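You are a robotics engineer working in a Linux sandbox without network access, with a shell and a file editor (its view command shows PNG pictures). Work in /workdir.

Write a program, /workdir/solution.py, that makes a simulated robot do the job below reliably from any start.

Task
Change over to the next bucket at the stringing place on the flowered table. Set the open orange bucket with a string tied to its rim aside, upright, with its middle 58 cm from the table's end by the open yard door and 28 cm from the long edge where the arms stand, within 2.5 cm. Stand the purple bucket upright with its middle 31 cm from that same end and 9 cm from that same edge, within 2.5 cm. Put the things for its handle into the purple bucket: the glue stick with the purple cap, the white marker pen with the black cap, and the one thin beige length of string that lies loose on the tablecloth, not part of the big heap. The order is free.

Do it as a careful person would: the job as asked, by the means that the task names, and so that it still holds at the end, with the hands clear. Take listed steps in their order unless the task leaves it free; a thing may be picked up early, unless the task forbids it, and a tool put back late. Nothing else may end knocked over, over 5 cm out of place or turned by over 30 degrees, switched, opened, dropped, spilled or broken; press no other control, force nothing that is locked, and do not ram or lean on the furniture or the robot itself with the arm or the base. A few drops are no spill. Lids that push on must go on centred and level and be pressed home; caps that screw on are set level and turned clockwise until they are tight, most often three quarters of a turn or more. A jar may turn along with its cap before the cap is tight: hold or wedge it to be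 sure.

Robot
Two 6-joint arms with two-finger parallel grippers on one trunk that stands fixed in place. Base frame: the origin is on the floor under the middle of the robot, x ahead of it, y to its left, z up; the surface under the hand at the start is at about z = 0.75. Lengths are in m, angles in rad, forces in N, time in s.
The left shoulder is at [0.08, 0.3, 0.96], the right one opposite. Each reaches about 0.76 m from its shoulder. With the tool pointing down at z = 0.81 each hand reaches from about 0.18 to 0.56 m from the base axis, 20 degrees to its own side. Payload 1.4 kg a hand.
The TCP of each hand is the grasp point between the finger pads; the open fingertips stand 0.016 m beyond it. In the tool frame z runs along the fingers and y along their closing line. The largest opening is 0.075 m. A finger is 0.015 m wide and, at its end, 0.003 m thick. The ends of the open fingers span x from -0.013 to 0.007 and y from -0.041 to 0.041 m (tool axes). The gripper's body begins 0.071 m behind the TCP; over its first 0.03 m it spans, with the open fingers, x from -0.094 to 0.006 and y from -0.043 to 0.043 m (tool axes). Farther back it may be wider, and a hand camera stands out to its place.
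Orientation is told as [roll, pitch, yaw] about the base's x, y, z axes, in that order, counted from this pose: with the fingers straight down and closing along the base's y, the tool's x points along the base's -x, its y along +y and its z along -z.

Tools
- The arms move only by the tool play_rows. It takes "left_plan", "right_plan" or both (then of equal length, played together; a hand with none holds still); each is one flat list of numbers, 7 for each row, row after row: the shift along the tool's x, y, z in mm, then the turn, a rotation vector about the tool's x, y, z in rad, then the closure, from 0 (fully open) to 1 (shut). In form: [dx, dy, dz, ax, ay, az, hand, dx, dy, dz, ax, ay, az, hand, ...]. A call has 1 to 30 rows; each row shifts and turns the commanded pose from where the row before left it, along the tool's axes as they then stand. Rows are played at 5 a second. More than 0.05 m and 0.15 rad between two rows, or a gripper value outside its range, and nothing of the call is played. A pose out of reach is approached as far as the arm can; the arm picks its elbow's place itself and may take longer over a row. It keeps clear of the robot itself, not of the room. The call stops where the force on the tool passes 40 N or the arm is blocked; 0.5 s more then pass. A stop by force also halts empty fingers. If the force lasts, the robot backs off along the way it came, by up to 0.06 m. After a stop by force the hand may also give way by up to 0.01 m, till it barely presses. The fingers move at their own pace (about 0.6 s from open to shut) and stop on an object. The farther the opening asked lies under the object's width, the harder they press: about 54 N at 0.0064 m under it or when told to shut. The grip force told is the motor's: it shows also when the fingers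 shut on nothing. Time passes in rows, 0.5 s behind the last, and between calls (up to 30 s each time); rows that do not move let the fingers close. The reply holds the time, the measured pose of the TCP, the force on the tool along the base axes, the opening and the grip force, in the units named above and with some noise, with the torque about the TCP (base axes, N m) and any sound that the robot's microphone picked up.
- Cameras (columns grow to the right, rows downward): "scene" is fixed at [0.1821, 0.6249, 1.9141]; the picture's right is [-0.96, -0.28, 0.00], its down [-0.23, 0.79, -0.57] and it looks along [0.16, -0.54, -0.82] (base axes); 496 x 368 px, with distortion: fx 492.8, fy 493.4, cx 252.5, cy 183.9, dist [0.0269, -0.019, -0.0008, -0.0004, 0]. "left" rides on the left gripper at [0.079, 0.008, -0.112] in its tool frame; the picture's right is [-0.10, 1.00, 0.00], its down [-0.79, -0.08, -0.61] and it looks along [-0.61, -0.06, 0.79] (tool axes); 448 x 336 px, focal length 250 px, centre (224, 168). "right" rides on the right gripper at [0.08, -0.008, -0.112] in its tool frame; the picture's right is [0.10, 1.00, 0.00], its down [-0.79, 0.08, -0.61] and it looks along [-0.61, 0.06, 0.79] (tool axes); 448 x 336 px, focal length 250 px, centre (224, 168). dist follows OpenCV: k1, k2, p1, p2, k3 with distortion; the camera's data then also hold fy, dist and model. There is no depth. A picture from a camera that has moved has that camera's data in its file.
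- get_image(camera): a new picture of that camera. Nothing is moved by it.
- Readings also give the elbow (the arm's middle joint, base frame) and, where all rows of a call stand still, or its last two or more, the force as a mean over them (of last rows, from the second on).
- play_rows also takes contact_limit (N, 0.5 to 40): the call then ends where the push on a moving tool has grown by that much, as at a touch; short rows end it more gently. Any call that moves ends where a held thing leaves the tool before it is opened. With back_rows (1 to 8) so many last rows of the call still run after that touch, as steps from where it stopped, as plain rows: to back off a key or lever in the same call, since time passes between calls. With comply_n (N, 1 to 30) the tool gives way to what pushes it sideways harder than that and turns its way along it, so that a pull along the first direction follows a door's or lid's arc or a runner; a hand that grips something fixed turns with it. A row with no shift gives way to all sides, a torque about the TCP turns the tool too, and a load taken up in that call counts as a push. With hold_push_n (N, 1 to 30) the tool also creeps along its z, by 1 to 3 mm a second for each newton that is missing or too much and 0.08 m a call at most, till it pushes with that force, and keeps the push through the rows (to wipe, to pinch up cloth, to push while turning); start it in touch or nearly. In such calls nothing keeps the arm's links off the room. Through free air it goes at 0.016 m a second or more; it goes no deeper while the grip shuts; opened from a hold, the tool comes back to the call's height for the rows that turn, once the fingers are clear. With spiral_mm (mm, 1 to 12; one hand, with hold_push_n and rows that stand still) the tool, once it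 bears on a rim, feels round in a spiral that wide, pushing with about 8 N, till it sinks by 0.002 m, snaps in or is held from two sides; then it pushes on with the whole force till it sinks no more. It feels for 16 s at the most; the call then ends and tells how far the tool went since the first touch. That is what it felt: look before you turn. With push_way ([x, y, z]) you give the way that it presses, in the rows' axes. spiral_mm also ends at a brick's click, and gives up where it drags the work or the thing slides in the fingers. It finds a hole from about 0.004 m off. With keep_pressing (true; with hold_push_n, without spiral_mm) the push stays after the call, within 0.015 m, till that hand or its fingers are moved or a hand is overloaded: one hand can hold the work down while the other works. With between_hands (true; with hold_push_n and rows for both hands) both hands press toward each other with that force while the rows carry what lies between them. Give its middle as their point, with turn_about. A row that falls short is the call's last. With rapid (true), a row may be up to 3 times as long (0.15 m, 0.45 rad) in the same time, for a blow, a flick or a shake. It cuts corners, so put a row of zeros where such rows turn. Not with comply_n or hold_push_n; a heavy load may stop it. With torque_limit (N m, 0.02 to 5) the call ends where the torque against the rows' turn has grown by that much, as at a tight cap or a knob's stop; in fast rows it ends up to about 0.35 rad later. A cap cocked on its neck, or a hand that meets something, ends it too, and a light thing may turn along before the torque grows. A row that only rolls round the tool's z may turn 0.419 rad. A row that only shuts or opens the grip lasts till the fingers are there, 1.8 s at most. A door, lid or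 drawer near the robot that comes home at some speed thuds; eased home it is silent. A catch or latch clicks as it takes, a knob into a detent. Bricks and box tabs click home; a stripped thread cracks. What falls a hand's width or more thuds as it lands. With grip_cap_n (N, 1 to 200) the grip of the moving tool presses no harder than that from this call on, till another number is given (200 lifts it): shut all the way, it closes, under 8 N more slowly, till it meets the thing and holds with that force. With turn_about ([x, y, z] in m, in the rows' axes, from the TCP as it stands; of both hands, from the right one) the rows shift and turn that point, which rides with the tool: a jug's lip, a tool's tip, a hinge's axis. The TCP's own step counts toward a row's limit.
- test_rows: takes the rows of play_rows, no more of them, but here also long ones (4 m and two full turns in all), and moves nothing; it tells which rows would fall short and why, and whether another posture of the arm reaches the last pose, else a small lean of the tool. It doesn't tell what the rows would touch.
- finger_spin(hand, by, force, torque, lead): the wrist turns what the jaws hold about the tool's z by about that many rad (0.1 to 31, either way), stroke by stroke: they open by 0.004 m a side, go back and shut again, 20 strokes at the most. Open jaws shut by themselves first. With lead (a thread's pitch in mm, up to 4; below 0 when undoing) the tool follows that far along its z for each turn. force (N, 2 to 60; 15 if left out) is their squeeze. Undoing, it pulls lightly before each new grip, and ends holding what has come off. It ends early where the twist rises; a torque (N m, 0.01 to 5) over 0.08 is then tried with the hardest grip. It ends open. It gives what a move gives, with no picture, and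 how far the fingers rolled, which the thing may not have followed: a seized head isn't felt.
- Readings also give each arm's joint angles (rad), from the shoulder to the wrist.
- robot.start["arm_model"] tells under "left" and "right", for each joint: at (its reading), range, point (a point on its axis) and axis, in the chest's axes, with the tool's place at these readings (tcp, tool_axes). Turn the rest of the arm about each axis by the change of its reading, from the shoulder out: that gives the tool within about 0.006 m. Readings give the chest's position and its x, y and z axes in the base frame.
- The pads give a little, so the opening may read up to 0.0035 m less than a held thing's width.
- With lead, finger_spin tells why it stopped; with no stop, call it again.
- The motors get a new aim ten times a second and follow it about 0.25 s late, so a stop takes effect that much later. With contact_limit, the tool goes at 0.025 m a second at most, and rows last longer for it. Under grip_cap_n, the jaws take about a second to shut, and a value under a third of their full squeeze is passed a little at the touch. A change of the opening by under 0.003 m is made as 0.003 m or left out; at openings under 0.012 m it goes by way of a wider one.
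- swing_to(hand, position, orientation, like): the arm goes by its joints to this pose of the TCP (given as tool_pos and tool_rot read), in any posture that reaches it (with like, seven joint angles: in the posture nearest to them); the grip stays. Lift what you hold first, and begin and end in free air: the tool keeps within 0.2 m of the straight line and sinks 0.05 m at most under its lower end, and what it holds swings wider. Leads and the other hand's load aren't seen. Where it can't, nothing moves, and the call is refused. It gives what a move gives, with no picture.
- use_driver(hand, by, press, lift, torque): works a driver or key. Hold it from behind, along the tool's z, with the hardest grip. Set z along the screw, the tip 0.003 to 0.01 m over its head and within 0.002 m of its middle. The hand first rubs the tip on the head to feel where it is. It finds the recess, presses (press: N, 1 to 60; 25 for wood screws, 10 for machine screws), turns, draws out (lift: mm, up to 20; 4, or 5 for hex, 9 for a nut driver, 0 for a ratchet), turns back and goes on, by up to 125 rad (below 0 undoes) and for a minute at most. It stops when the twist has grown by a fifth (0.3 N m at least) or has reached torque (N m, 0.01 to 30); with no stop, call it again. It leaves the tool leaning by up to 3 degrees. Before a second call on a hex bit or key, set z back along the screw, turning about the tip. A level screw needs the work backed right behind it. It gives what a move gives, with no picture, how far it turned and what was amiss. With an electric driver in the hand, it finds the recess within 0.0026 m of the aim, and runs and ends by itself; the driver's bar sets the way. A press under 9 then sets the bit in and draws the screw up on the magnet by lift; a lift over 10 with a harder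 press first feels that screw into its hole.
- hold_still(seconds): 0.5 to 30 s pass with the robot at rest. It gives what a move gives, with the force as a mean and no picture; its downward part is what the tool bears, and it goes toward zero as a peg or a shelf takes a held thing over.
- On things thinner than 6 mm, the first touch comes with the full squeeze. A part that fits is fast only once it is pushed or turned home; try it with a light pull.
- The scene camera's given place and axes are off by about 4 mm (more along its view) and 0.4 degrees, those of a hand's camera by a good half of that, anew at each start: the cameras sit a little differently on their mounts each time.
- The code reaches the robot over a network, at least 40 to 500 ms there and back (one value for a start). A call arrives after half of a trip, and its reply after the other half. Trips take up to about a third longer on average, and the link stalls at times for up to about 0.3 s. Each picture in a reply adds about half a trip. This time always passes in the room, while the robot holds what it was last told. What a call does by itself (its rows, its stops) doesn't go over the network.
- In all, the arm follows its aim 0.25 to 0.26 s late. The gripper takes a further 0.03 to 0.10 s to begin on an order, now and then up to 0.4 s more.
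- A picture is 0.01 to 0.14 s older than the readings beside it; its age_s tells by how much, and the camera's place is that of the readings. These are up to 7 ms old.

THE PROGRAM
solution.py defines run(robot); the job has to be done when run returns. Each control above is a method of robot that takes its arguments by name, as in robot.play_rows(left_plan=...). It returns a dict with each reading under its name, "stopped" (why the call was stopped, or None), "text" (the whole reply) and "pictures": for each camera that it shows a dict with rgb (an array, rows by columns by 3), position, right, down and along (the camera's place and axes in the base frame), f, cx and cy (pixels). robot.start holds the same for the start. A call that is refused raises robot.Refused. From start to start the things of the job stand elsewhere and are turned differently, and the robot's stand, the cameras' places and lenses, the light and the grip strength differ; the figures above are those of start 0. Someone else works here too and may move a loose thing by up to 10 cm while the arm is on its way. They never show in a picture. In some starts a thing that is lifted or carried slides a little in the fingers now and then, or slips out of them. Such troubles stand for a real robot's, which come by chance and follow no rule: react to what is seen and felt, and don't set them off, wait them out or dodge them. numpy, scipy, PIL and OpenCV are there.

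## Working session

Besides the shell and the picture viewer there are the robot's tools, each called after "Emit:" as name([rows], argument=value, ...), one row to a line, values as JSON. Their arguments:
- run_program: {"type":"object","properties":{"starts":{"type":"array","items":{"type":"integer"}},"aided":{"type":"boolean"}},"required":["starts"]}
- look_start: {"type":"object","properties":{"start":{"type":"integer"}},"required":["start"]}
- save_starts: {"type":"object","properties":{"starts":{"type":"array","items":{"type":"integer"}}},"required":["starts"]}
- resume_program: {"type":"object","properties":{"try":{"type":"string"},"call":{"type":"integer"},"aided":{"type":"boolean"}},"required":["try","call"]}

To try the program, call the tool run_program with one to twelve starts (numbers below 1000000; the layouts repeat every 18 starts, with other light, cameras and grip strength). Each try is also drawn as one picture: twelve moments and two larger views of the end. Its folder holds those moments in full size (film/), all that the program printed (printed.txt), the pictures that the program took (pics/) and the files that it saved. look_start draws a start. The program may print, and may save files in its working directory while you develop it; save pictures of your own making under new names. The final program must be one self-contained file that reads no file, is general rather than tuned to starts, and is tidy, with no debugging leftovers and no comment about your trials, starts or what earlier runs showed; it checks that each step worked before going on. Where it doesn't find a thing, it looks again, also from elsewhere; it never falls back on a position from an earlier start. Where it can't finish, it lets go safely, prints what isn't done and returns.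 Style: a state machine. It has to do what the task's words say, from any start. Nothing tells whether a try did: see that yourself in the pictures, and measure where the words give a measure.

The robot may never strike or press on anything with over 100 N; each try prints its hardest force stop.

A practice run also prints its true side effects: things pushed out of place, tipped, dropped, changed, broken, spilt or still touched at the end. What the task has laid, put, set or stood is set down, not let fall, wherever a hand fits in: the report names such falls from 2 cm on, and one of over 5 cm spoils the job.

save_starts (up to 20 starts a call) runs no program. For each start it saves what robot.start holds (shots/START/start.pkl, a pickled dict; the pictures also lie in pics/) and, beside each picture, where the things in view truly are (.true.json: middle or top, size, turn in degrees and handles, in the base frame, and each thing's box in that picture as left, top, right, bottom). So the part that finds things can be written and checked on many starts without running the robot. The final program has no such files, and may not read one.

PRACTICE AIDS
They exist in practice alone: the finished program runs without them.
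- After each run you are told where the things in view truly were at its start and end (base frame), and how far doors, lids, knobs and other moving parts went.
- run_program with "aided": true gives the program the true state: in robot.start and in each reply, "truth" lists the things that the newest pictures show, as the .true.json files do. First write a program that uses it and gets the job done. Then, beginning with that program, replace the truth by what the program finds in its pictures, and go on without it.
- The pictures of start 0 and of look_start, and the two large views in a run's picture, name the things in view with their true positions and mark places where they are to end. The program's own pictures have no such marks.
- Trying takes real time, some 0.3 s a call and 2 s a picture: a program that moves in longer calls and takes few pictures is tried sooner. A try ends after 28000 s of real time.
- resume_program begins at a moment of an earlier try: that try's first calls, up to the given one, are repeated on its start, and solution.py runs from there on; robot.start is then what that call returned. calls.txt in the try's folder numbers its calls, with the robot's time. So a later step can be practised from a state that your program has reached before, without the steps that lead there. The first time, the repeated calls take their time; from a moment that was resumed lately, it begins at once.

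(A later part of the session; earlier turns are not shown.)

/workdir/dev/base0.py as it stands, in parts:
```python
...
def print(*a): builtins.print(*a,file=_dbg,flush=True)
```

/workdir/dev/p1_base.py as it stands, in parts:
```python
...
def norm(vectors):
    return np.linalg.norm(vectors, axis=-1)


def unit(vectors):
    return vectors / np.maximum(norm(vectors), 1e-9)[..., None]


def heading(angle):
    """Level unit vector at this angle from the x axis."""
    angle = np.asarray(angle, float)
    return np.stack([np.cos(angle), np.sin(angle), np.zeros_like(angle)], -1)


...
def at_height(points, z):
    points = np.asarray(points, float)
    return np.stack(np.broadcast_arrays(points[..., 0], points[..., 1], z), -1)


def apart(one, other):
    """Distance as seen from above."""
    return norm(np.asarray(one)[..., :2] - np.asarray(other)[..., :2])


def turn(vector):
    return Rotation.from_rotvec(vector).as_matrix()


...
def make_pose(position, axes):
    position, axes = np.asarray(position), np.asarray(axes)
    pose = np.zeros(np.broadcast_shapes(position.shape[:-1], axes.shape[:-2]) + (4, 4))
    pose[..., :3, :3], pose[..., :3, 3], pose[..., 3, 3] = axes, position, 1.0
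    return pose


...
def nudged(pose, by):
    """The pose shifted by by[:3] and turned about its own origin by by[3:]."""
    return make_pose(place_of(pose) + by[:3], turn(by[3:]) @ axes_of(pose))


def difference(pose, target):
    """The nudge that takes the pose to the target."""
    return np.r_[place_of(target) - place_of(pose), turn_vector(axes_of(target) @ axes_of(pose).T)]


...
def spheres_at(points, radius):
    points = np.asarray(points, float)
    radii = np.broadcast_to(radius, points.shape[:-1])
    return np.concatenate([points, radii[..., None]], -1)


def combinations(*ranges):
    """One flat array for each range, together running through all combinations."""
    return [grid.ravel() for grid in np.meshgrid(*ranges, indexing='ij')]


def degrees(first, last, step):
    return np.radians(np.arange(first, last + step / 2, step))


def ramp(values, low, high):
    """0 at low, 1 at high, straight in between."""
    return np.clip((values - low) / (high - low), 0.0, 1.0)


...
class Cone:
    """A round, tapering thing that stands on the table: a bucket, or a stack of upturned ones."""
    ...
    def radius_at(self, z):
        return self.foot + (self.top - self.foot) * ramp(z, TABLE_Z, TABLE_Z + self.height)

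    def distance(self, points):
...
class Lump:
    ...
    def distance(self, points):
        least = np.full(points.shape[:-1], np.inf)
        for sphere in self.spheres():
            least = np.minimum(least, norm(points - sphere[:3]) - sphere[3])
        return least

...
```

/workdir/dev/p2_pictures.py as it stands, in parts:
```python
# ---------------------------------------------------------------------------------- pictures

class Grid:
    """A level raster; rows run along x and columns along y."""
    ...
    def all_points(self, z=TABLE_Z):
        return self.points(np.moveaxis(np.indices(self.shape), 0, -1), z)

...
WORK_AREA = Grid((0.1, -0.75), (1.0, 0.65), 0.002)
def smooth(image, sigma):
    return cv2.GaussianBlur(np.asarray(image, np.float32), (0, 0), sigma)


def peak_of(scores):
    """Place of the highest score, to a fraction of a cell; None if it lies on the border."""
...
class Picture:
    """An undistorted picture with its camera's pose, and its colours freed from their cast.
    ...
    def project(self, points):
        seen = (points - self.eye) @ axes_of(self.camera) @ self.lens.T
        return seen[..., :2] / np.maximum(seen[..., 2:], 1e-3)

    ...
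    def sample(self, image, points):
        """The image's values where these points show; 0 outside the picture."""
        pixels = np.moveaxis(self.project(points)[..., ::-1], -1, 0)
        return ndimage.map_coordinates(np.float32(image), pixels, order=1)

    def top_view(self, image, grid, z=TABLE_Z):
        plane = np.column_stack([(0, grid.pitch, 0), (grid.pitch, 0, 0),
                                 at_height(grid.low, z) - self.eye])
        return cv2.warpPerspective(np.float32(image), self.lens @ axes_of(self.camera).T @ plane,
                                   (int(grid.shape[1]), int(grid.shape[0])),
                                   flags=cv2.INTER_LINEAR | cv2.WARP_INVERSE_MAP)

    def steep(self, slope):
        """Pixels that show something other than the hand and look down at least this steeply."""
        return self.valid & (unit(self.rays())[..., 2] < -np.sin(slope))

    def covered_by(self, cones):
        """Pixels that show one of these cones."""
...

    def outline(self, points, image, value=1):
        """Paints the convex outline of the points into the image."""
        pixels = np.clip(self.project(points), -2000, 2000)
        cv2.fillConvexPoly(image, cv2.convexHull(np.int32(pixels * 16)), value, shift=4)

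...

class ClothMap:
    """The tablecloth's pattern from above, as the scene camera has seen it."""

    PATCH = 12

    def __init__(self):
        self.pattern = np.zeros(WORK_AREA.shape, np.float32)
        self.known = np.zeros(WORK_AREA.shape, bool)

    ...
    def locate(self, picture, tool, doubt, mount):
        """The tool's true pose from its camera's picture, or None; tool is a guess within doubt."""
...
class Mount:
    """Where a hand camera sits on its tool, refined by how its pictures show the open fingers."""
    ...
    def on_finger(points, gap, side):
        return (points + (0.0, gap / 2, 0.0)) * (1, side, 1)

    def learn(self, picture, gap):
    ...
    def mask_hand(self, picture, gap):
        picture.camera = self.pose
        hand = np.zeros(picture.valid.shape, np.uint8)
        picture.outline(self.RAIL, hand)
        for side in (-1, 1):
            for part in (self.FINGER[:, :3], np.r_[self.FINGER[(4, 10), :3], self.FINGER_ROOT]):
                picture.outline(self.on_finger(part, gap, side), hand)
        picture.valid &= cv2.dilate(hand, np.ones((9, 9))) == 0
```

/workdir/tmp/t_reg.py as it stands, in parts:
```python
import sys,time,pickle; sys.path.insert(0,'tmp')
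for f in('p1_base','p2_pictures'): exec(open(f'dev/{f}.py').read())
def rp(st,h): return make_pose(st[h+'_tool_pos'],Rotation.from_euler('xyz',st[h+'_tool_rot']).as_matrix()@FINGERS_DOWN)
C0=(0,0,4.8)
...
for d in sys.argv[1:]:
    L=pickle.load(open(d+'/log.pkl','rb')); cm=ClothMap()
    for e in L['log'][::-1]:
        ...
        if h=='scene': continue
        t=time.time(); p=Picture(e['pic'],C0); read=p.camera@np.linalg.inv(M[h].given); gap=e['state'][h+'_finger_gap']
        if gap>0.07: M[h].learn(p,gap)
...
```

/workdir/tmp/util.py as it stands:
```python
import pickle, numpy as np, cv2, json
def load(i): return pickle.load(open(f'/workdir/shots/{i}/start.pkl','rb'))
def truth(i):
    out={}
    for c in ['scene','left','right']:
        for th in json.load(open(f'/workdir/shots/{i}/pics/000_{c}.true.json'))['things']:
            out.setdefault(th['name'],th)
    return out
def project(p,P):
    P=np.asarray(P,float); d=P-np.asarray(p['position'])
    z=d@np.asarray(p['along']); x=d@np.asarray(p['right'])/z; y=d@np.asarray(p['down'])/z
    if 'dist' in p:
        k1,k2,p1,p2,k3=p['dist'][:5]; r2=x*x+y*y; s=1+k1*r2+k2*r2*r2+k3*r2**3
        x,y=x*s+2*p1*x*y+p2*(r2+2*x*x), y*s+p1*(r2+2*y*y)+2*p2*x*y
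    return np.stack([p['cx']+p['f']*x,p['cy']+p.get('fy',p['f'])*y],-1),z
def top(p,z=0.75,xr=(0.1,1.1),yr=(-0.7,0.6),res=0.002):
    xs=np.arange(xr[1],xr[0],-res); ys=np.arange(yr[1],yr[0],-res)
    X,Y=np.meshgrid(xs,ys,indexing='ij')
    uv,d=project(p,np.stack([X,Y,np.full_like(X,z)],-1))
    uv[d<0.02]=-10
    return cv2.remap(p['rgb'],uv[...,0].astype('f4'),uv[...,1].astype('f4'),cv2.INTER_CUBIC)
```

View /workdir/tmp/s1.png

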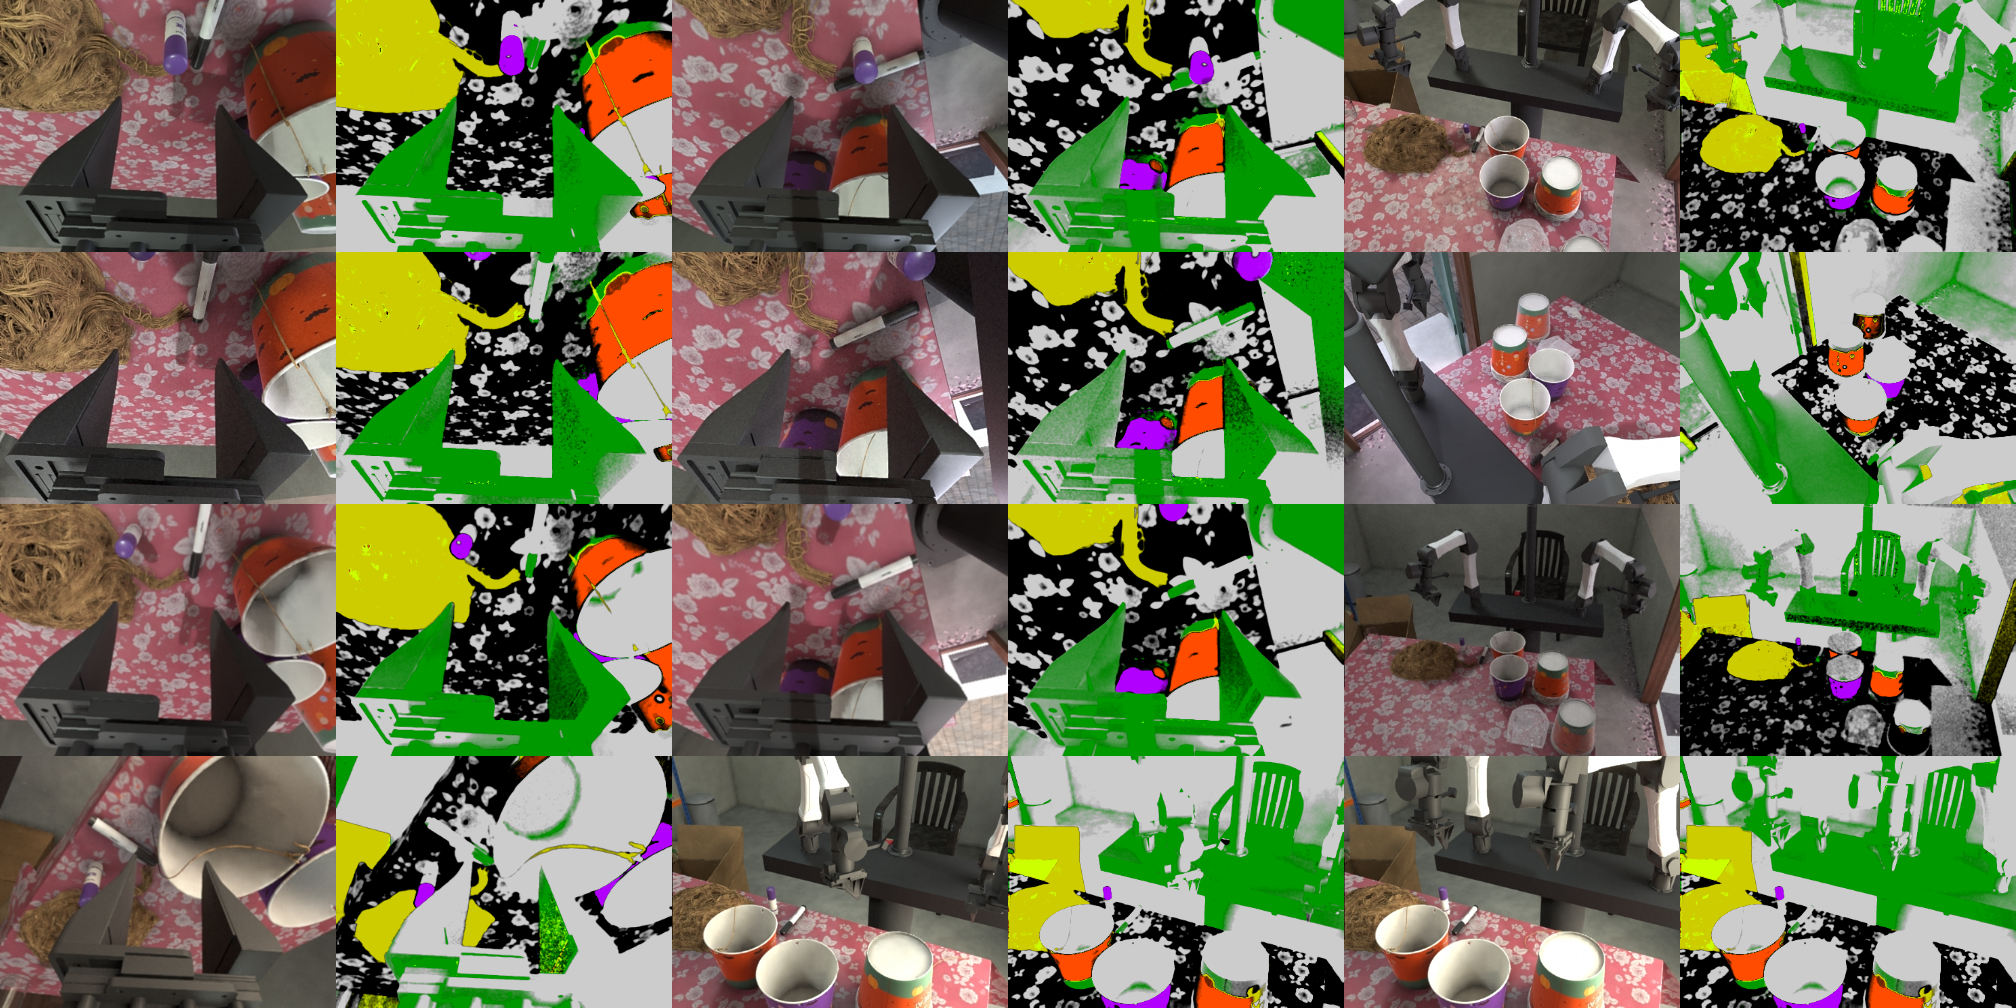

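View /workdir/tmp/s2.png

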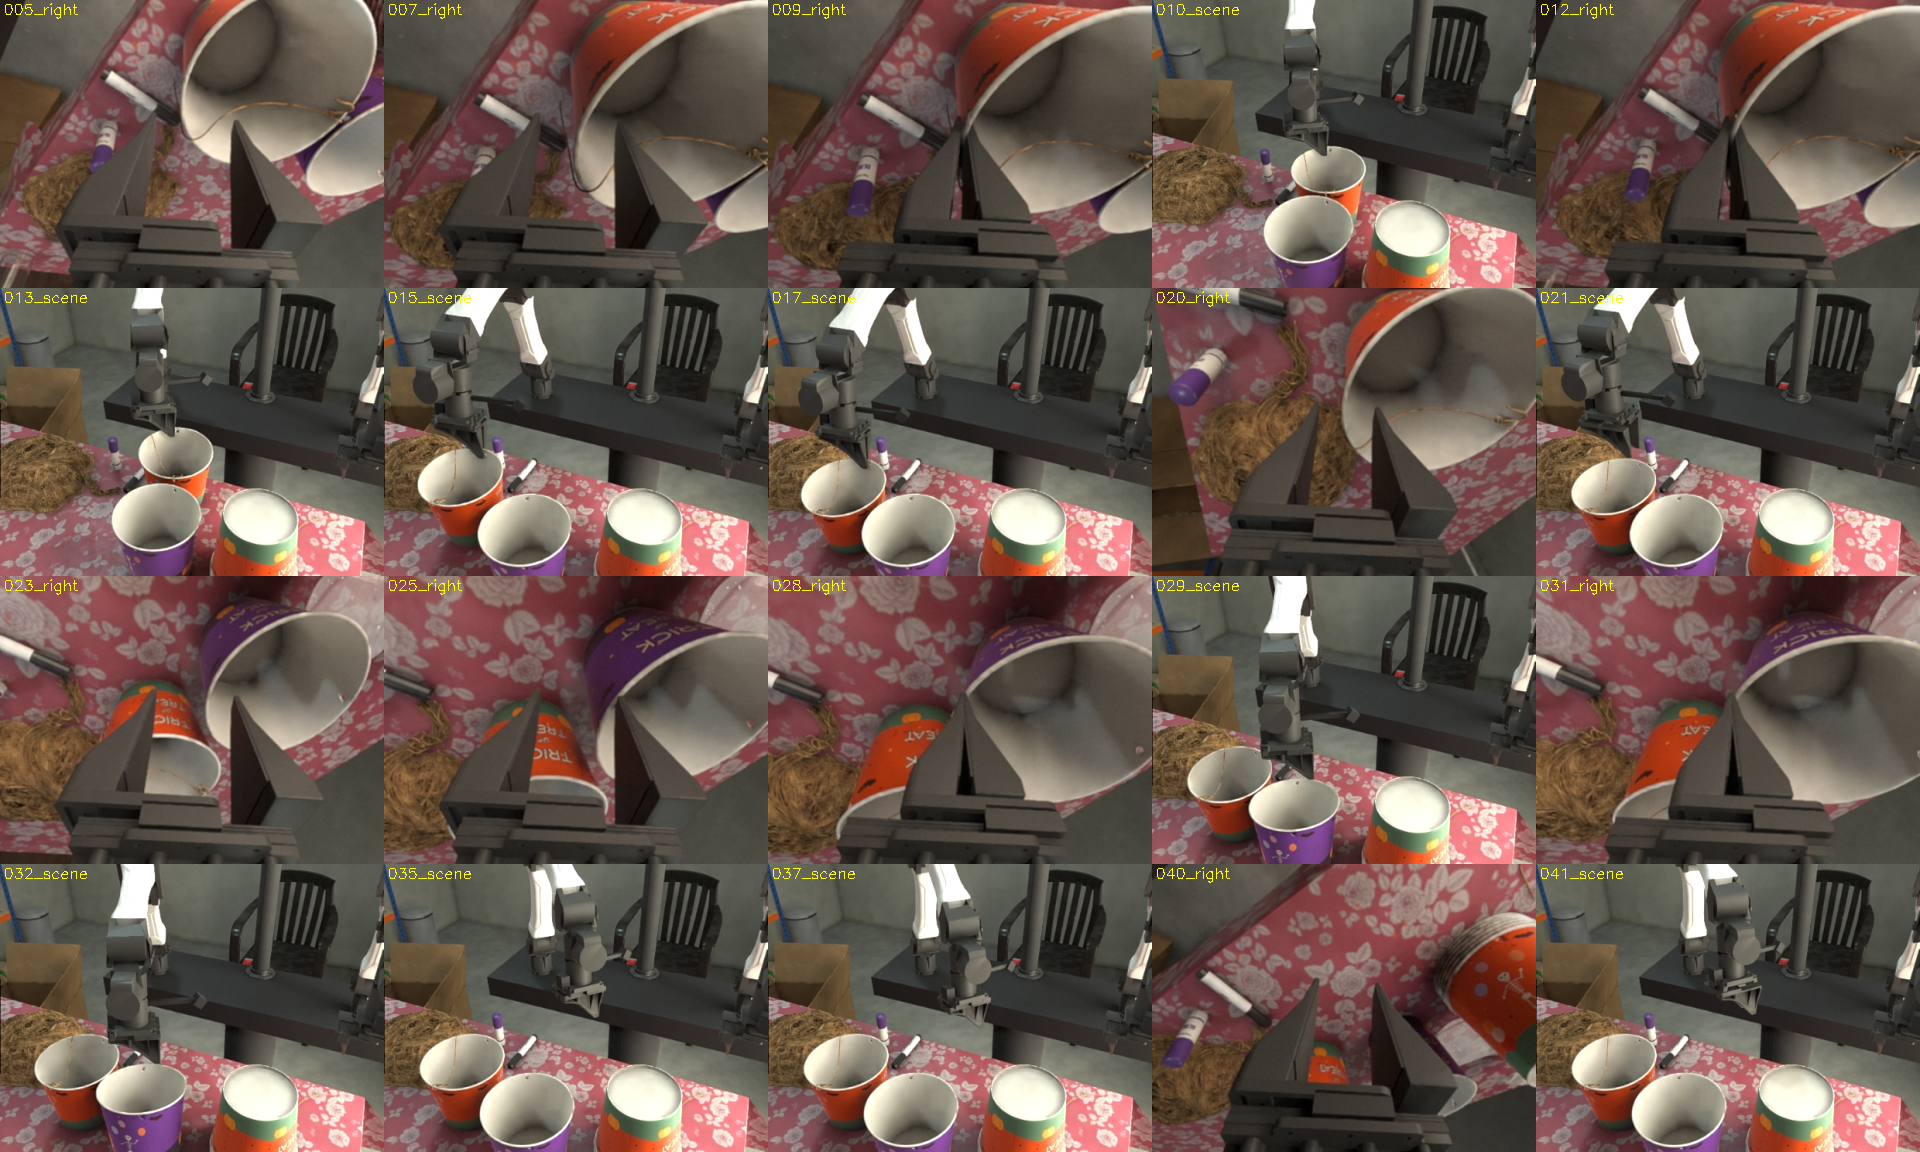

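```bash
cd /workdir; cat > tmp/lib.py <<'E'
import sys,time,pickle,glob,json; sys.path.insert(0,'tmp')
for f in('p1_base','p2_pictures','p3_things'):
    try: exec(open(f'/workdir/dev/{f}.py').read())
    except FileNotFoundError: pass
C0=(0,0,4.8)
def rp(st,h): return make_pose(st[h+'_tool_pos'],Rotation.from_euler('xyz',st[h+'_tool_rot']).as_matrix()@FINGERS_DOWN)
def old_log(d):
    L=pickle.load(open('runs/'+d+'/log.pkl','rb')); cm=ClothMap()
    for e in L['log'][::-1]:
        if e['cam']=='scene': cm.add(Picture(e['pic'],C0),[]); break
    M={h:Mount(np.linalg.inv(rp(L['start'],h))@Picture(L['start']['pictures'][h],C0).camera) for h in('left','right')}
    err={h:np.zeros(6) for h in M}
    for e in L['log']:
        h=e['cam']; p=Picture(e['pic'],C0)
        if h!='scene':
            read=p.camera@np.linalg.inv(M[h].given); gap=e['state'][h+'_finger_gap']
            if gap>0.07: M[h].learn(p,gap)
            M[h].mask_hand(p,gap)
            T=cm.locate(p,nudged(read,err[h]),np.repeat((0.004,0.015) if err[h].any() else (0.012,0.06),3),M[h].pose)
            if T is not None: err[h]=difference(read,T)
            p.camera=nudged(read,err[h])@M[h].pose
        yield e,p
E
cat > tmp/t_cls.py <<'E'
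exec(open('tmp/lib.py').read())
crops=[]
for d,ks in (('004_start4',(0,2)),('004_start10',(0,2)),('004_start17',(0,2)),('004_start7',(0,2))):
    for k,(e,p) in enumerate(old_log(d)):
        if k>2: break
        if k not in ks: continue
        m=[t for t in e['truth'] if t['name']=='marker pen'][0]; g=Grid(np.array(m['centre'][:2])-(0.09,0.04),np.array(m['centre'][:2])+(0.09,0.04),0.0005); g.shape=(360,160)
        im=np.dstack([p.top_view(e['pic']['rgb'][...,c],g,0.759) for c in (2,1,0)]).astype('u1')
        for i in range(0,360,20): im[i,:6]=255
        r=cv2.applyColorMap(np.clip(p.top_view(p.red,g,0.759)*500+50,0,255).astype('u1'),cv2.COLORMAP_JET)
        crops.append(np.vstack([im,r]))
        print(d,k,np.round(p.cast,2),'red pct',np.round(np.percentile(p.red[p.valid&(np.abs(p.blue)<.15)],[2,10,30]),2))
cv2.imwrite('tmp/s2.png',np.hstack(crops))
E
python tmp/t_cls.py
```

```text
004_start4 0 [-0.05 -0.01  4.95] red pct [0.   0.01 0.1 ]
004_start4 2 [-0.03 -0.01  4.98] red pct [-0.01  0.01  0.08]
004_start10 0 [-0.02  0.01  5.05] red pct [0.   0.01 0.04]
004_start10 2 [-0.01  0.01  5.08] red pct [0.   0.06 0.15]
004_start17 0 [-0.02 -0.01  5.05] red pct [0.02 0.04 0.09]
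004_start17 2 [ 0.   -0.01  5.07] red pct [0.01 0.07 0.11]
004_start7 0 [-0.03 -0.05  4.83] red pct [0.03 0.07 0.16]
004_start7 2 [ 0.01 -0.04  4.73] red pct [-0.01  0.04  0.11]
```

View /workdir/tmp/s2.png

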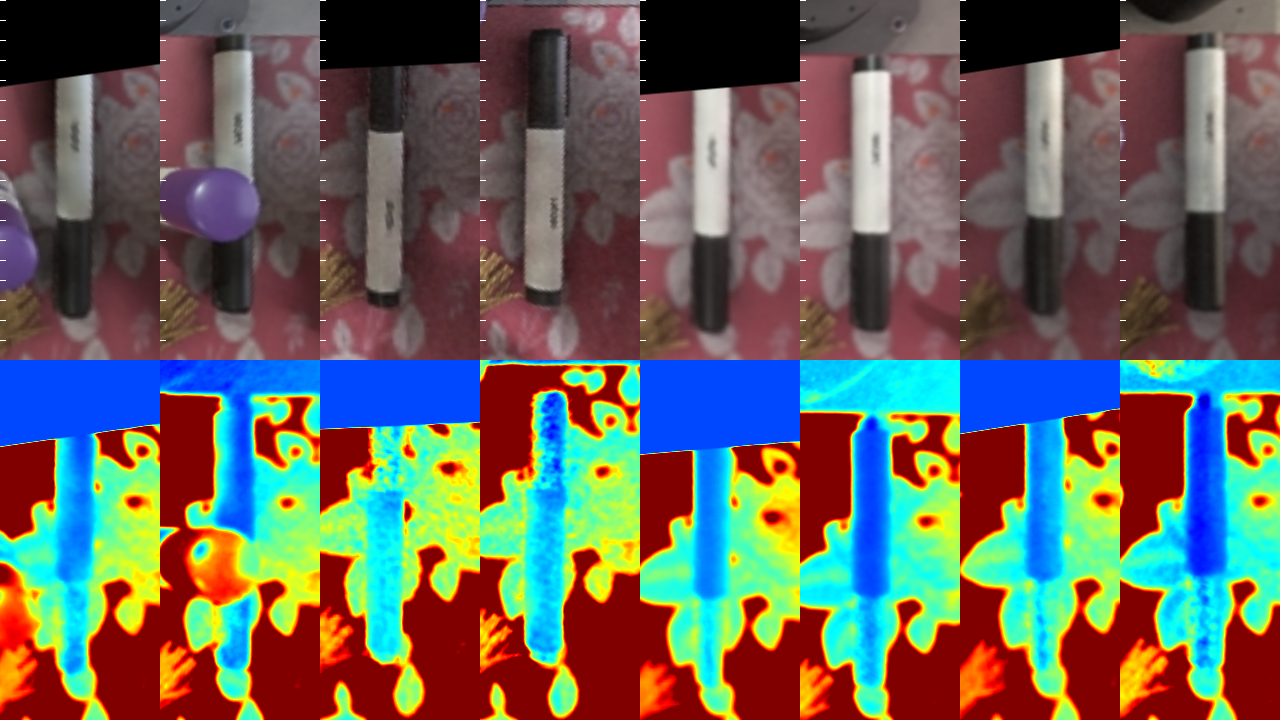

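```bash
cd /workdir; python - <<'E'
s=open('dev/p2_pictures.py').read()
a=s.index("    def outline(self"); b=s.index("class ClothMap:")
s=s[:a]+'''    def outline(self, points):
        """Mask of the points' convex outline, and its area with what lies outside the picture."""
        hull = cv2.convexHull(np.int32(np.clip(self.project(points), -2000, 2000) * 16))
        mask = cv2.fillConvexPoly(np.zeros(self.valid.shape, np.uint8), hull, 1, shift=4)
        return mask, cv2.contourArea(hull) / 256

    def clothness(self):
        excess = np.exp(self.light) - np.exp(self.light - self.red)
        return ramp(excess, 0.05, 0.4) * ramp(np.abs(self.blue), 0.3, 0.18)

    def whiteness(self):
        green = self.light - self.red
        return ramp(green - cv2.blur(green, (61, 61)), 0.1, 0.45) * ramp(self.red, 0.26, 0.14)

    def blackness(self):
        shortfall = cv2.morphologyEx(self.light, cv2.MORPH_BLACKHAT, np.ones((41, 41)))
        return ramp(shortfall, 0.4, 0.85) * ramp(self.red, 0.45, 0.3) * ramp(self.blue, -0.3, -0.2)

    def purpleness(self):
        return ramp(self.blue, 0.15, 0.3) * ramp(self.red, 0.05, 0.2)

    def orangeness(self):
        return ramp(self.blue, -0.3, -0.5) * ramp(self.red, 0.5, 0.75)

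    def beigeness(self):
        return ramp(self.blue, -0.17, -0.3) * ramp(self.red, 0.6, 0.48)

    def threads(self):
        """Pixels on thin beige lines."""
        blue = smooth(self.blue, 1.2)
        xx, xy, yy = (cv2.Sobel(blue, cv2.CV_32F, *order) / 4 for order in ((2, 0), (1, 1), (0, 2)))
        ridge = (xx + yy) / 2 + np.hypot((xx - yy) / 2, xy) - np.hypot(*np.gradient(blue)) / 2
        noise = np.median(np.abs(xx[self.valid]))
        labels = ndimage.label(ridge > max(0.009, 3 * noise), np.ones((3, 3)))[0]
        strong = np.unique(labels[ridge > max(0.018, 6 * noise)])
        return np.isin(labels, strong[strong > 0]) & self.valid

    def circles(self, radius, z):
        """Centres of the level, white-edged circles of this size and height, the best first."""
        grid = WORK_AREA
        seen = cv2.erode(np.float32(self.top_view(self.steep(0.3), grid, z) > 0.99), np.ones((5, 5)))
        slopes = np.gradient(smooth(self.top_view(self.light - self.red, grid, z), 0.7))
        strength = seen / np.sqrt(slopes[0]**2 + slopes[1]**2 + 0.05**2)
        white = self.top_view(ramp(self.red, 0.3, 0.18) * ramp(np.abs(self.blue), 0.3, 0.18), grid, z)
        size = int(radius / grid.pitch) + 4
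        offsets = np.mgrid[-size:size + 1, -size:size + 1] * grid.pitch
        beyond = np.hypot(*offsets) - radius

        def mean(image, weights, total):
            return cv2.filter2D(np.float32(image), -1, weights / total.sum(),
                                borderType=cv2.BORDER_CONSTANT)

        ring, disc = np.exp(-0.5 * (beyond / 0.0015)**2), np.float32(beyond < -0.004)
        edge = -sum(mean(slope * strength, ring * offset / radius, ring)
                    for slope, offset in zip(slopes, offsets))
        scores = edge / np.maximum(mean(seen, ring, ring), 0.55)
        scores *= mean(white * seen, disc, disc) > 0.75 * mean(seen, disc, disc)
        centres = []
        while scores.max() > 0.4 and (peak := peak_of(scores)) is not None:
            centres.append(grid.points(peak))
            cv2.circle(scores, tuple(int(v) for v in peak[::-1]), int(1.5 * size), 0.0, -1)
        return centres


'''+s[b:]
s=s.replace('''        hand = np.zeros(picture.valid.shape, np.uint8)
        picture.outline(self.RAIL, hand)
''','''        hand = picture.outline(self.RAIL)[0]
''').replace("picture.outline(self.on_finger(part, gap, side), hand)","hand |= picture.outline(self.on_finger(part, gap, side))[0]")
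open('dev/p2_pictures.py','w').write(s)
E
cat > dev/p3_things.py <<'E'
# ------------------------------------------------------------------------------------ things

def grid_graph(costs):
    """Links neighbouring cells of finite cost; returns the graph and its cells."""
    cells = np.argwhere(np.isfinite(costs))
    numbers = np.full(np.add(costs.shape, 4), -1)
    numbers[tuple((cells + 2).T)] = np.arange(len(cells))
    own = costs[tuple(cells.T)]
    starts, ends, weights = [], [], []
    for step in ((0, 1), (1, 0), (1, 1), (1, -1), (1, 2), (1, -2), (2, 1), (2, -1)):
        other = numbers[tuple((cells + 2 + step).T)]
        linked = np.flatnonzero(other >= 0)
        starts.append(linked)
        ends.append(other[linked])
        weights.append(np.hypot(*step) * (own[linked] + own[other[linked]]) / 2)
    links = (np.concatenate(weights), (np.concatenate(starts), np.concatenate(ends)))
    return sparse.csr_matrix(links, shape=(len(cells),) * 2), cells


def traced(previous, last):
    """The nodes of a shortest path, from its source to the given one."""
    path = [last]
    while previous[path[-1]] >= 0:
        path.append(previous[path[-1]])
    return path[::-1]


def resampled(points, spacing):
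    lengths = np.r_[0.0, np.cumsum(norm(np.diff(points, axis=0)))]
    stations = np.linspace(0.0, lengths[-1], int(lengths[-1] / spacing + 1.5) + 1)
    return np.column_stack([np.interp(stations, lengths, column) for column in points.T])


class Table:
    """The table's corner between the arms' long edge and the end by the yard door, on their left."""

    def __init__(self):
        self.edges = np.zeros((2,) + WORK_AREA.shape, np.float32)
        self.corner = None
        self.yaw = 0.0

    def add(self, picture, hidden):
        """Collects edges. Only a camera over the table tells: others also see the cloth hang."""
        seen = np.float32(picture.top_view(picture.steep(0.4) & ~hidden, WORK_AREA) > 0.99)
        cloth = picture.top_view(picture.clothness(), WORK_AREA)
        for axis, inward in enumerate((1, -1)):
            def mean(image, first, last):
                weights = np.zeros(51)
                weights[25 + inward * np.arange(first, last + 1)] = 1 / (last - first + 1)
                return ndimage.correlate1d(image, weights, axis, mode='constant')

            step = np.maximum(mean(cloth, 1, 3) - mean(cloth, -3, -1), 0.0)
            over = inward * (picture.eye - WORK_AREA.all_points())[..., axis] > 0.015
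            self.edges[axis] += (step * ramp(mean(cloth, -25, -3), 0.2, 0.04)
                                 * (mean(seen, -20, 4) > 0.99) * over)
        self.fit()

    def fit(self):
        marks = [(WORK_AREA.points(np.argwhere(edge > 0.1)), edge[edge > 0.1]) for edge in self.edges]

        def line(axis, yaw):
            """Offset of the best line at this yaw, and the length of edge that supports it."""
            points, weights = marks[axis]
            offsets = points @ heading(yaw + axis * np.pi / 2)
            votes, bins = np.histogram(offsets, 1200, (-1.2, 1.2), weights=weights)
            votes = ndimage.gaussian_filter1d(votes, 1.0)
            near = np.abs(offsets - bins[votes.argmax()] - 0.001) < 0.007
            offset = (offsets * weights)[near].sum() / max(weights[near].sum(), 1e-9)
            return offset, votes.max() * WORK_AREA.pitch

        yaw = max(degrees(-8, 8, 0.2), key=lambda yaw: line(0, yaw)[1] + line(1, yaw)[1])
        (long_edge, long_support), (end, end_support) = line(0, yaw), line(1, yaw)
        if long_support > 0.08 and end_support > 0.05:
            self.yaw = yaw
            self.corner = long_edge * heading(yaw) + end * heading(yaw + np.pi / 2) + TABLE_Z * UP

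    def point(self, place):
        return self.corner + place[0] * heading(self.yaw) - place[1] * heading(self.yaw + np.pi / 2)

    def places(self, points):
        offsets = points - self.corner
        return np.stack([offsets @ heading(self.yaw), -offsets @ heading(self.yaw + np.pi / 2)], -1)

    def inset(self, points):
        """How far the points lie inside the two edges."""
        return self.places(points).min(-1)


class Heap(Lump):
    """The big heap of string: what looks broadly beige from every side."""

    def __init__(self):
        super().__init__(np.zeros((0, 4)))
        self.views = np.zeros(WORK_AREA.shape)
        self.beige = np.zeros(WORK_AREA.shape)

    def add(self, picture, hidden):
        seen = picture.top_view(picture.steep(0.4) & ~hidden, WORK_AREA) > 0.99
        self.views += seen
        self.beige += seen & (picture.top_view(picture.beigeness(), WORK_AREA) > 0.5)

    def fit(self, table):
        area = (self.beige > 0.7 * self.views) & (table.inset(WORK_AREA.all_points()) > 0.0)
        area = cv2.morphologyEx(np.uint8(area), cv2.MORPH_CLOSE, np.ones((5, 5)))
        depth = np.minimum(ndimage.distance_transform_edt(area) * WORK_AREA.pitch, 0.055)
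        balls = []
        while depth.max() > 0.007 and len(balls) < 40:
            cell = np.unravel_index(depth.argmax(), depth.shape)
            balls.append((*WORK_AREA.points(cell), depth[cell]))
            reach = max(depth[cell], 0.015) / WORK_AREA.pitch
            cv2.circle(depth, (int(cell[1]), int(cell[0])), int(reach), 0.0, -1)
        self.balls = np.reshape(balls, (-1, 4))


class Bucket(Cone):
    """An open bucket; it is held by its wall, just under the rim."""

    def __init__(self, name, colour, place):
        super().__init__(None, BUCKET_FOOT, BUCKET_RIM, BUCKET_HEIGHT, hollow=True)
        self.name, self.colour, self.place = name, colour, place

    def wall_share(self, picture, centre):
        """How much of the wall that would show under a rim at this centre has the right colour."""
        angle, z = combinations(degrees(0, 355, 5), RIM_Z - np.linspace(0.015, 0.09, 6))
        points = at_height(centre + self.radius_at(z)[:, None] * heading(angle), z)
        facing = (unit(picture.eye - points) * (heading(angle) - 0.157 * UP)).sum(-1) > 0.12
        return picture.sample(self.colour(picture) * picture.valid, points[facing]).sum() / max(
            facing.sum(), 40)


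class Stick(Lump):
    """A round stick with a coloured cap and a white body; axis points towards the cap."""

    def __init__(self, name, length, radius, cap_length, body_length, colour, stands):
        super().__init__(None)
        self.name, self.length, self.radius = name, length, radius
        self.colour, self.stands = colour, stands
        neck = length / 2 - cap_length
        self.parts = ((neck, length / 2), (neck - body_length, neck))
        self.centre = self.axis = None

    @property
    def upright(self):
        return self.axis[2] > 0.9

    def spheres(self):
        reach = self.length / 2 - 0.6 * self.radius
        return spheres_at(self.centre + np.outer(np.linspace(-reach, reach, 7), self.axis),
                          self.radius)

    def match(self, picture, maps, usable, centre, axis):
        """For the cap and the body: how much their colour stands out there, and how much shows."""
        side = unit(np.cross(axis, (0.6, 0.0, 0.8)))
        angles = degrees(0, 330, 30)[:, None]
        ring = np.cos(angles) * side + np.sin(angles) * np.cross(axis, side)

        def outline(part, extra):
            ends = np.outer((part[0] - extra, part[1] + extra), axis)[:, None]
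            return picture.outline((centre + ends + (self.radius + extra) * ring).reshape(-1, 3))

        shapes = [outline(part, 0.0) for part in self.parts]
        front = int((picture.eye - centre) @ axis < 0)
        contrasts, shares = [], []
        for index, (part, colour, (mask, area)) in enumerate(zip(self.parts, maps, shapes)):
            shown = mask & usable
            shares.append(cv2.countNonZero(shown) / max(area, 1.0))
            inside = shown if index == front else shown & ~shapes[front][0]
            around = outline(part, 0.005)[0] & usable & ~inside
            contrasts.append(cv2.mean(colour, inside)[0] - cv2.mean(colour, around)[0])
        return np.array(contrasts), np.minimum(shares, 1.0)

    def refine(self, score, centre, axis):
        """Shifts and turns a guess as long as that raises its score."""
        best = score(centre, axis)
        for step in (0.006, 0.003, 0.0015, 0.0007):
            for _ in range(6):
                trials = [(centre + step * way, axis) for way in heading(degrees(0, 300, 60))]
                if axis[2] < 0.9:
                    trials += [(centre, turn(way * step * 12 * UP) @ axis) for way in (-1, 1)]
                scores = [score(*trial) for trial in trials]
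                if max(scores) <= best:
                    break
                best, (centre, axis) = max(scores), trials[np.argmax(scores)]
        return centre, axis

    def guesses(self, picture, caps, table):
        """For each spot of the cap's colour on the table, the ways the stick may stand or lie."""
        cap = np.mean(self.parts[0])
        postures = [(self.radius, heading(degrees(0, 350, 10)))]
        if self.stands:
            postures.append((self.length / 2 + cap, [UP]))
        for height, axes in postures:
            spots = smooth(picture.top_view(caps, WORK_AREA, TABLE_Z + height), 3.0)
            spots *= table.inset(WORK_AREA.all_points()) > -0.01
            for _ in range(4):
                cell = np.unravel_index(spots.argmax(), spots.shape)
                if spots[cell] < 0.3:
                    break
                yield [(WORK_AREA.points(cell, TABLE_Z + height) - cap * axis, axis) for axis in axes]
                cv2.circle(spots, (int(cell[1]), int(cell[0])), 18, 0.0, -1)

    def find(self, picture, room, partly=False):
        """Looks for the stick on the table; with partly, only where it was, and a part will do."""
        usable = np.uint8(picture.steep(0.35) & ~picture.covered_by(room.cones()))
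        maps = np.float32(self.colour(picture)), np.float32(picture.whiteness())

        def score(centre, axis):
            contrasts, shares = self.match(picture, maps, usable, centre, axis)
            return (contrasts * ramp(shares, 0.0, 0.3)).sum()

        if partly:
            starts = [(self.centre, self.axis)]
        else:
            starts = [max(group, key=lambda guess: score(*guess))
                      for group in self.guesses(picture, maps[0] * usable, room.table)]
            starts = sorted(starts, key=lambda guess: -score(*guess))[:3]
        fits = [self.refine(score, *start) for start in starts]
        for centre, axis in sorted(fits, key=lambda fit: -score(*fit)):
            contrasts, shares = self.match(picture, maps, usable, centre, axis)
            shown = shares > (0.3 if partly else 0.55)
            if (shown.any() if partly else shown.all()) and (contrasts > (0.4, 0.2))[shown].all():
                self.centre, self.axis = centre, axis
                return True
        return False


class String:
    """The loose string, as points a centimetre apart."""

    name = 'loose string'
    SPACING = 0.01

    def __init__(self):
        self.points = self.centre = None

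    def find(self, picture, room, partly=False):
        """Looks for the string on the table; with partly, only where it was, and a part will do."""
        points = WORK_AREA.all_points()
        usable = picture.steep(0.5) & ~picture.covered_by(room.cones())
        threads = picture.top_view(cv2.dilate(np.uint8(picture.threads() & usable), np.ones((2, 2))),
                                   WORK_AREA, TABLE_Z + 0.001) > 0.3
        found = points[threads]
        threads[threads] = ((room.table.inset(found) > 0.003) & (room.heap.distance(found) > 0.03)
                            & (apart(found, room.orange.centre) > BUCKET_RIM + 0.015))
        labels = ndimage.label(cv2.dilate(np.uint8(threads), np.ones((4, 4))), np.ones((3, 3)))[0]
        lines = [self.middle_line(labels == label, threads)
                 for label in np.flatnonzero(np.bincount(labels.ravel()) > 80)[1:]]
        if partly:
            return any((apart(line[:, None], self.points).min(1) < 0.008).sum() >= 4 for line in lines)
        line = max(lines, key=len, default=())
        if len(line) < 7:
            return False
        self.points, self.centre = line, line[len(line) // 2]
        return True

    def middle_line(self, area, threads):
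        """The longest way through the area, keeping to the threads."""
        graph, cells = grid_graph(np.where(area, 2.0 - smooth(threads, 1.0), np.inf))
        first = dijkstra(graph, False, 0).argmax()
        lengths, previous = dijkstra(graph, False, first, return_predecessors=True)
        path = cells[traced(previous, lengths.argmax())]
        path = ndimage.uniform_filter1d(path.astype(float), 5, axis=0, mode='nearest')
        return resampled(WORK_AREA.points(path), self.SPACING)


class Room:
    """What is known of the table and the things on it."""

    def __init__(self):
        self.cloth, self.table, self.heap = ClothMap(), Table(), Heap()
        self.orange = Bucket('orange bucket', Picture.orangeness, ORANGE_PLACE)
        self.purple = Bucket('purple bucket', Picture.purpleness, PURPLE_PLACE)
        self.string = String()
        self.glue = Stick('glue stick', 0.097, 0.0122, 0.042, 0.055, Picture.purpleness, True)
        self.marker = Stick('marker pen', 0.135, 0.009, 0.049, 0.079, Picture.blackness, False)
        self.buckets = (self.orange, self.purple)
        self.items = (self.string, self.glue, self.marker)
        self.stacks = []

    def cones(self):
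        return [bucket for bucket in self.buckets if bucket.centre is not None] + self.stacks

    def obstacles(self, *but):
        sticks = [stick for stick in (self.glue, self.marker) if stick.centre is not None]
        return [thing for thing in self.cones() + sticks + [self.heap] if thing not in but]

    def find_buckets(self, picture):
        """Notes the buckets that the picture shows, told apart by colour or else by place."""
        seen = {}
        for centre in picture.circles(BUCKET_RIM, RIM_Z):
            shares = [bucket.wall_share(picture, centre) for bucket in self.buckets]
            distances = [np.inf if bucket.centre is None else apart(bucket.centre, centre)
                         for bucket in self.buckets]
            if min(distances) < 0.03:
                seen.setdefault(self.buckets[np.argmin(distances)], centre)
            elif max(shares) > 0.1 + 2 * min(shares):
                seen.setdefault(self.buckets[np.argmax(shares)], centre)
            elif min(distances) < 0.12:
                seen.setdefault(self.buckets[np.argmin(distances)], centre)
        for bucket, centre in seen.items():
            bucket.centre = centre
        return list(seen)

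    def find_stacks(self, picture):
        for centre in picture.circles(BUCKET_FOOT, TABLE_Z + STACK_HEIGHT):
            if all(apart(centre, cone.centre) > 0.12 for cone in self.cones()):
                self.stacks.append(Cone(centre, BUCKET_RIM + 0.005, BUCKET_FOOT, STACK_HEIGHT))


E
cat > tmp/t_scene.py <<'E'
exec(open('tmp/lib.py').read())
from util import load
def tru(i):
    T={}
    for c in ['scene','left','right']:
        for th in json.load(open(f'shots/{i}/pics/000_{c}.true.json'))['things']: T.setdefault(th['name'],[]).append(th)
    return T
for i in list(range(18))+list(range(100,120))+list(range(200,220)):
    s=load(i); T=tru(i%18); r=Room(); p=Picture(s['pictures']['scene'],C0)
    r.find_buckets(p); r.find_stacks(p); r.table.add(p,p.covered_by(r.cones()))
    pb=np.array(T['paper bucket'][0]['centre']); ob=np.array(T['paper bucket with a string'][0]['centre'])
    f=lambda c,t: '-' if c is None else ','.join(str(int(round(v*1000))) for v in (c-t)[:2])
    cor=pb+(-.29,.39,0)
    print(i,'o',f(r.orange.centre,ob),'p',f(r.purple.centre,pb),'s',[f(k.centre*(1,-1,1),cor*(1,-1,1)) for k in r.stacks],'c',f(r.table.corner,cor),round(np.degrees(r.table.yaw),1))
E
python tmp/t_scene.py | tr -d "'" | paste - -
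```

```text
0 o -5,-7 p -4,-8 s [251,204, 482,82, 135,143, -172,852] c - 0.0	1 o -4,-2 p -3,-2 s [255,200, 2,1068, 217,883] c - 0.0
2 o 9,6 p 9,5 s [266,194, 497,251, -131,846, 53,181] c - 0.0	3 o -10,-3 p -8,-2 s [251,210, 509,238, -75,1006, 499,93, -90,234, 147,84] c -14,8 0.0
4 o 0,-3 p 1,-3 s [260,203, -181,920, 502,271, 504,98, 53,256] c - 0.0	5 o 6,-1 p 7,0 s [265,206, -140,1006, 522,216] c - 0.0
6 o 8,5 p 6,5 s [264,196, 515,217, -69,-105, -199,557, 76,635, 320,-68] c - 0.0	7 o -1,4 p 1,4 s [259,204] c - 0.0
8 o -2,4 p -3,2 s [255,195, 490,266, 498,91, -96,-16, -109,748] c -8,-86 0.2	9 o 1,0 p 2,1 s [260,198, 64,-30, -82,715] c - 0.0
10 o -9,-8 p -9,-7 s [467,121, 254,215, 260,-86] c - 0.0	11 o 4,5 p 4,3 s [265,195, -149,851, 140,14] c - 0.0
12 o -5,-2 p -2,-2 s [258,201, -133,38, 23,11] c - 0.0	13 o 2,2 p 3,2 s [262,197, -149,1126, 84,184, 107,30] c - 0.0
14 o -6,-8 p -5,-7 s [252,213, 462,371, -88,771] c - 0.0	15 o -3,4 p -1,3 s [260,195, -27,17] c - 0.0
16 o -5,2 p -2,2 s [257,196, -174,755, -145,0] c - 0.0	17 o 10,-5 p 9,-5 s [270,206, 535,100, 631,-236, 585,269, 119,265] c - 0.0
100 o 11,11 p 14,15 s [273,191, 488,97] c - 0.0	101 o -3,2 p -2,2 s [257,198, -198,985, 506,210, 67,197, 424,1012, 312,-76, -64,-105] c - 0.0
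102 o -5,2 p -3,2 s [256,200, 536,211, -142,561] c - 0.0	103 o -4,3 p - s [255,198, 60,909, -76,910] c - 0.0
104 o -8,0 p -6,0 s [583,240, 250,207, 531,83] c -12,6 -0.4	105 o 4,3 p 4,3 s [263,198, -111,948, 498,222, -126,110, 168,833, 286,-68, -65,707] c - 0.0
106 o -6,5 p -4,3 s [256,194, 482,268, -166,756, -150,-8, 499,93, 32,258] c - 0.0	107 o 3,11 p 2,10 s [261,190, 61,191, -188,1025, -46,87, -172,91, -197,780] c - 0.0
108 o -9,4 p -6,5 s [251,202, 56,223, 63,778] c - 0.0	109 o -6,18 p -5,15 s [251,193, 548,223, 509,77, -81,829] c -6,27 -0.6
110 o -1,0 p -1,1 s [259,199, -171,831, 69,-23] c - 0.0	111 o 3,-6 p 3,-5 s [259,214] c - 0.0
112 o 2,-6 p 2,-4 s [264,204, -86,1086] c - 0.0	113 o -8,-2 p -6,-1 s [254,198, 73,935, -63,938, 56,208, 221,832] c - 0.0
114 o 8,2 p 5,1 s [264,207, -132,56, 32,37, -192,1039, 92,249] c - 0.0	115 o -10,3 p -7,3 s [253,198, 550,198, 527,73, 395,-86, 152,310] c - 0.0
116 o -1,-4 p 1,-6 s [260,203, -140,918, -107,1, 141,-11, 13,-7] c - 0.0	117 o 8,9 p 7,8 s [265,201, -12,-10] c - 0.0
118 o 5,-1 p 7,-1 s [266,198, 513,256, -63,941, -96,212] c - 0.0	119 o 4,14 p 3,13 s [263,188, -101,80] c - 0.0
200 o 4,-10 p 6,-9 s [264,205, 549,258, 514,99, -79,728, -185,584] c - 0.0	201 o 0,-1 p -1,-2 s [256,212, 495,264, -73,177, 61,892] c -3,-3 0.0
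202 o -4,-6 p -2,-6 s [256,214, 99,266] c - 0.0	203 o -6,-2 p -5,-3 s [587,245, 253,211, 535,104] c -5,2 -0.8
204 o 2,-6 p 1,-6 s [260,207, 467,338, -171,774, 511,107, -162,-144] c - 0.0	205 o -1,-2 p 0,-2 s [483,77, 231,168, 379,191] c - 0.0
206 o 6,2 p 4,1 s [260,206, -104,762, 472,296, -73,-114] c - 0.0	207 o 15,3 p 14,4 s [270,198, 540,211, -31,699, -128,796, 361,-75, 518,84] c - 0.0
208 o -1,0 p 0,0 s [477,115, 262,207, 290,-125] c - 0.0	209 o 3,-11 p 5,-12 s [258,217, 129,200, 490,87, -177,491] c - 0.0
210 o -1,-3 p -1,-4 s [261,203, -116,762, -83,8] c - 0.0	211 o -7,0 p -6,1 s [252,204, 449,366, -59,758, 212,756] c - 0.0
212 o -2,-2 p -2,-3 s [256,213, -42,1013] c - 0.0	213 o 0,-7 p - s [260,204, -92,868, 27,-17, -112,-6] c - 0.0
214 o 8,7 p 7,7 s [267,193, -181,510, -175,730] c - 0.0	215 o -7,-4 p -5,-4 s [255,203, -5,73, -137,84] c - 0.0
216 o 3,4 p 3,2 s [263,197] c - 0.0	217 o 9,-1 p 8,-3 s [265,210, -82,246, 243,892] c - 0.0
218 o -7,-9 p -3,-7 s [253,206, 543,229, 506,93, 96,204, 100,616, -187,812] c - 0.0	219 o -7,4 p -4,4 s [258,195, -92,1050, 518,218, 157,63, -17,742, 329,-80, 506,85] c - 0.0
```

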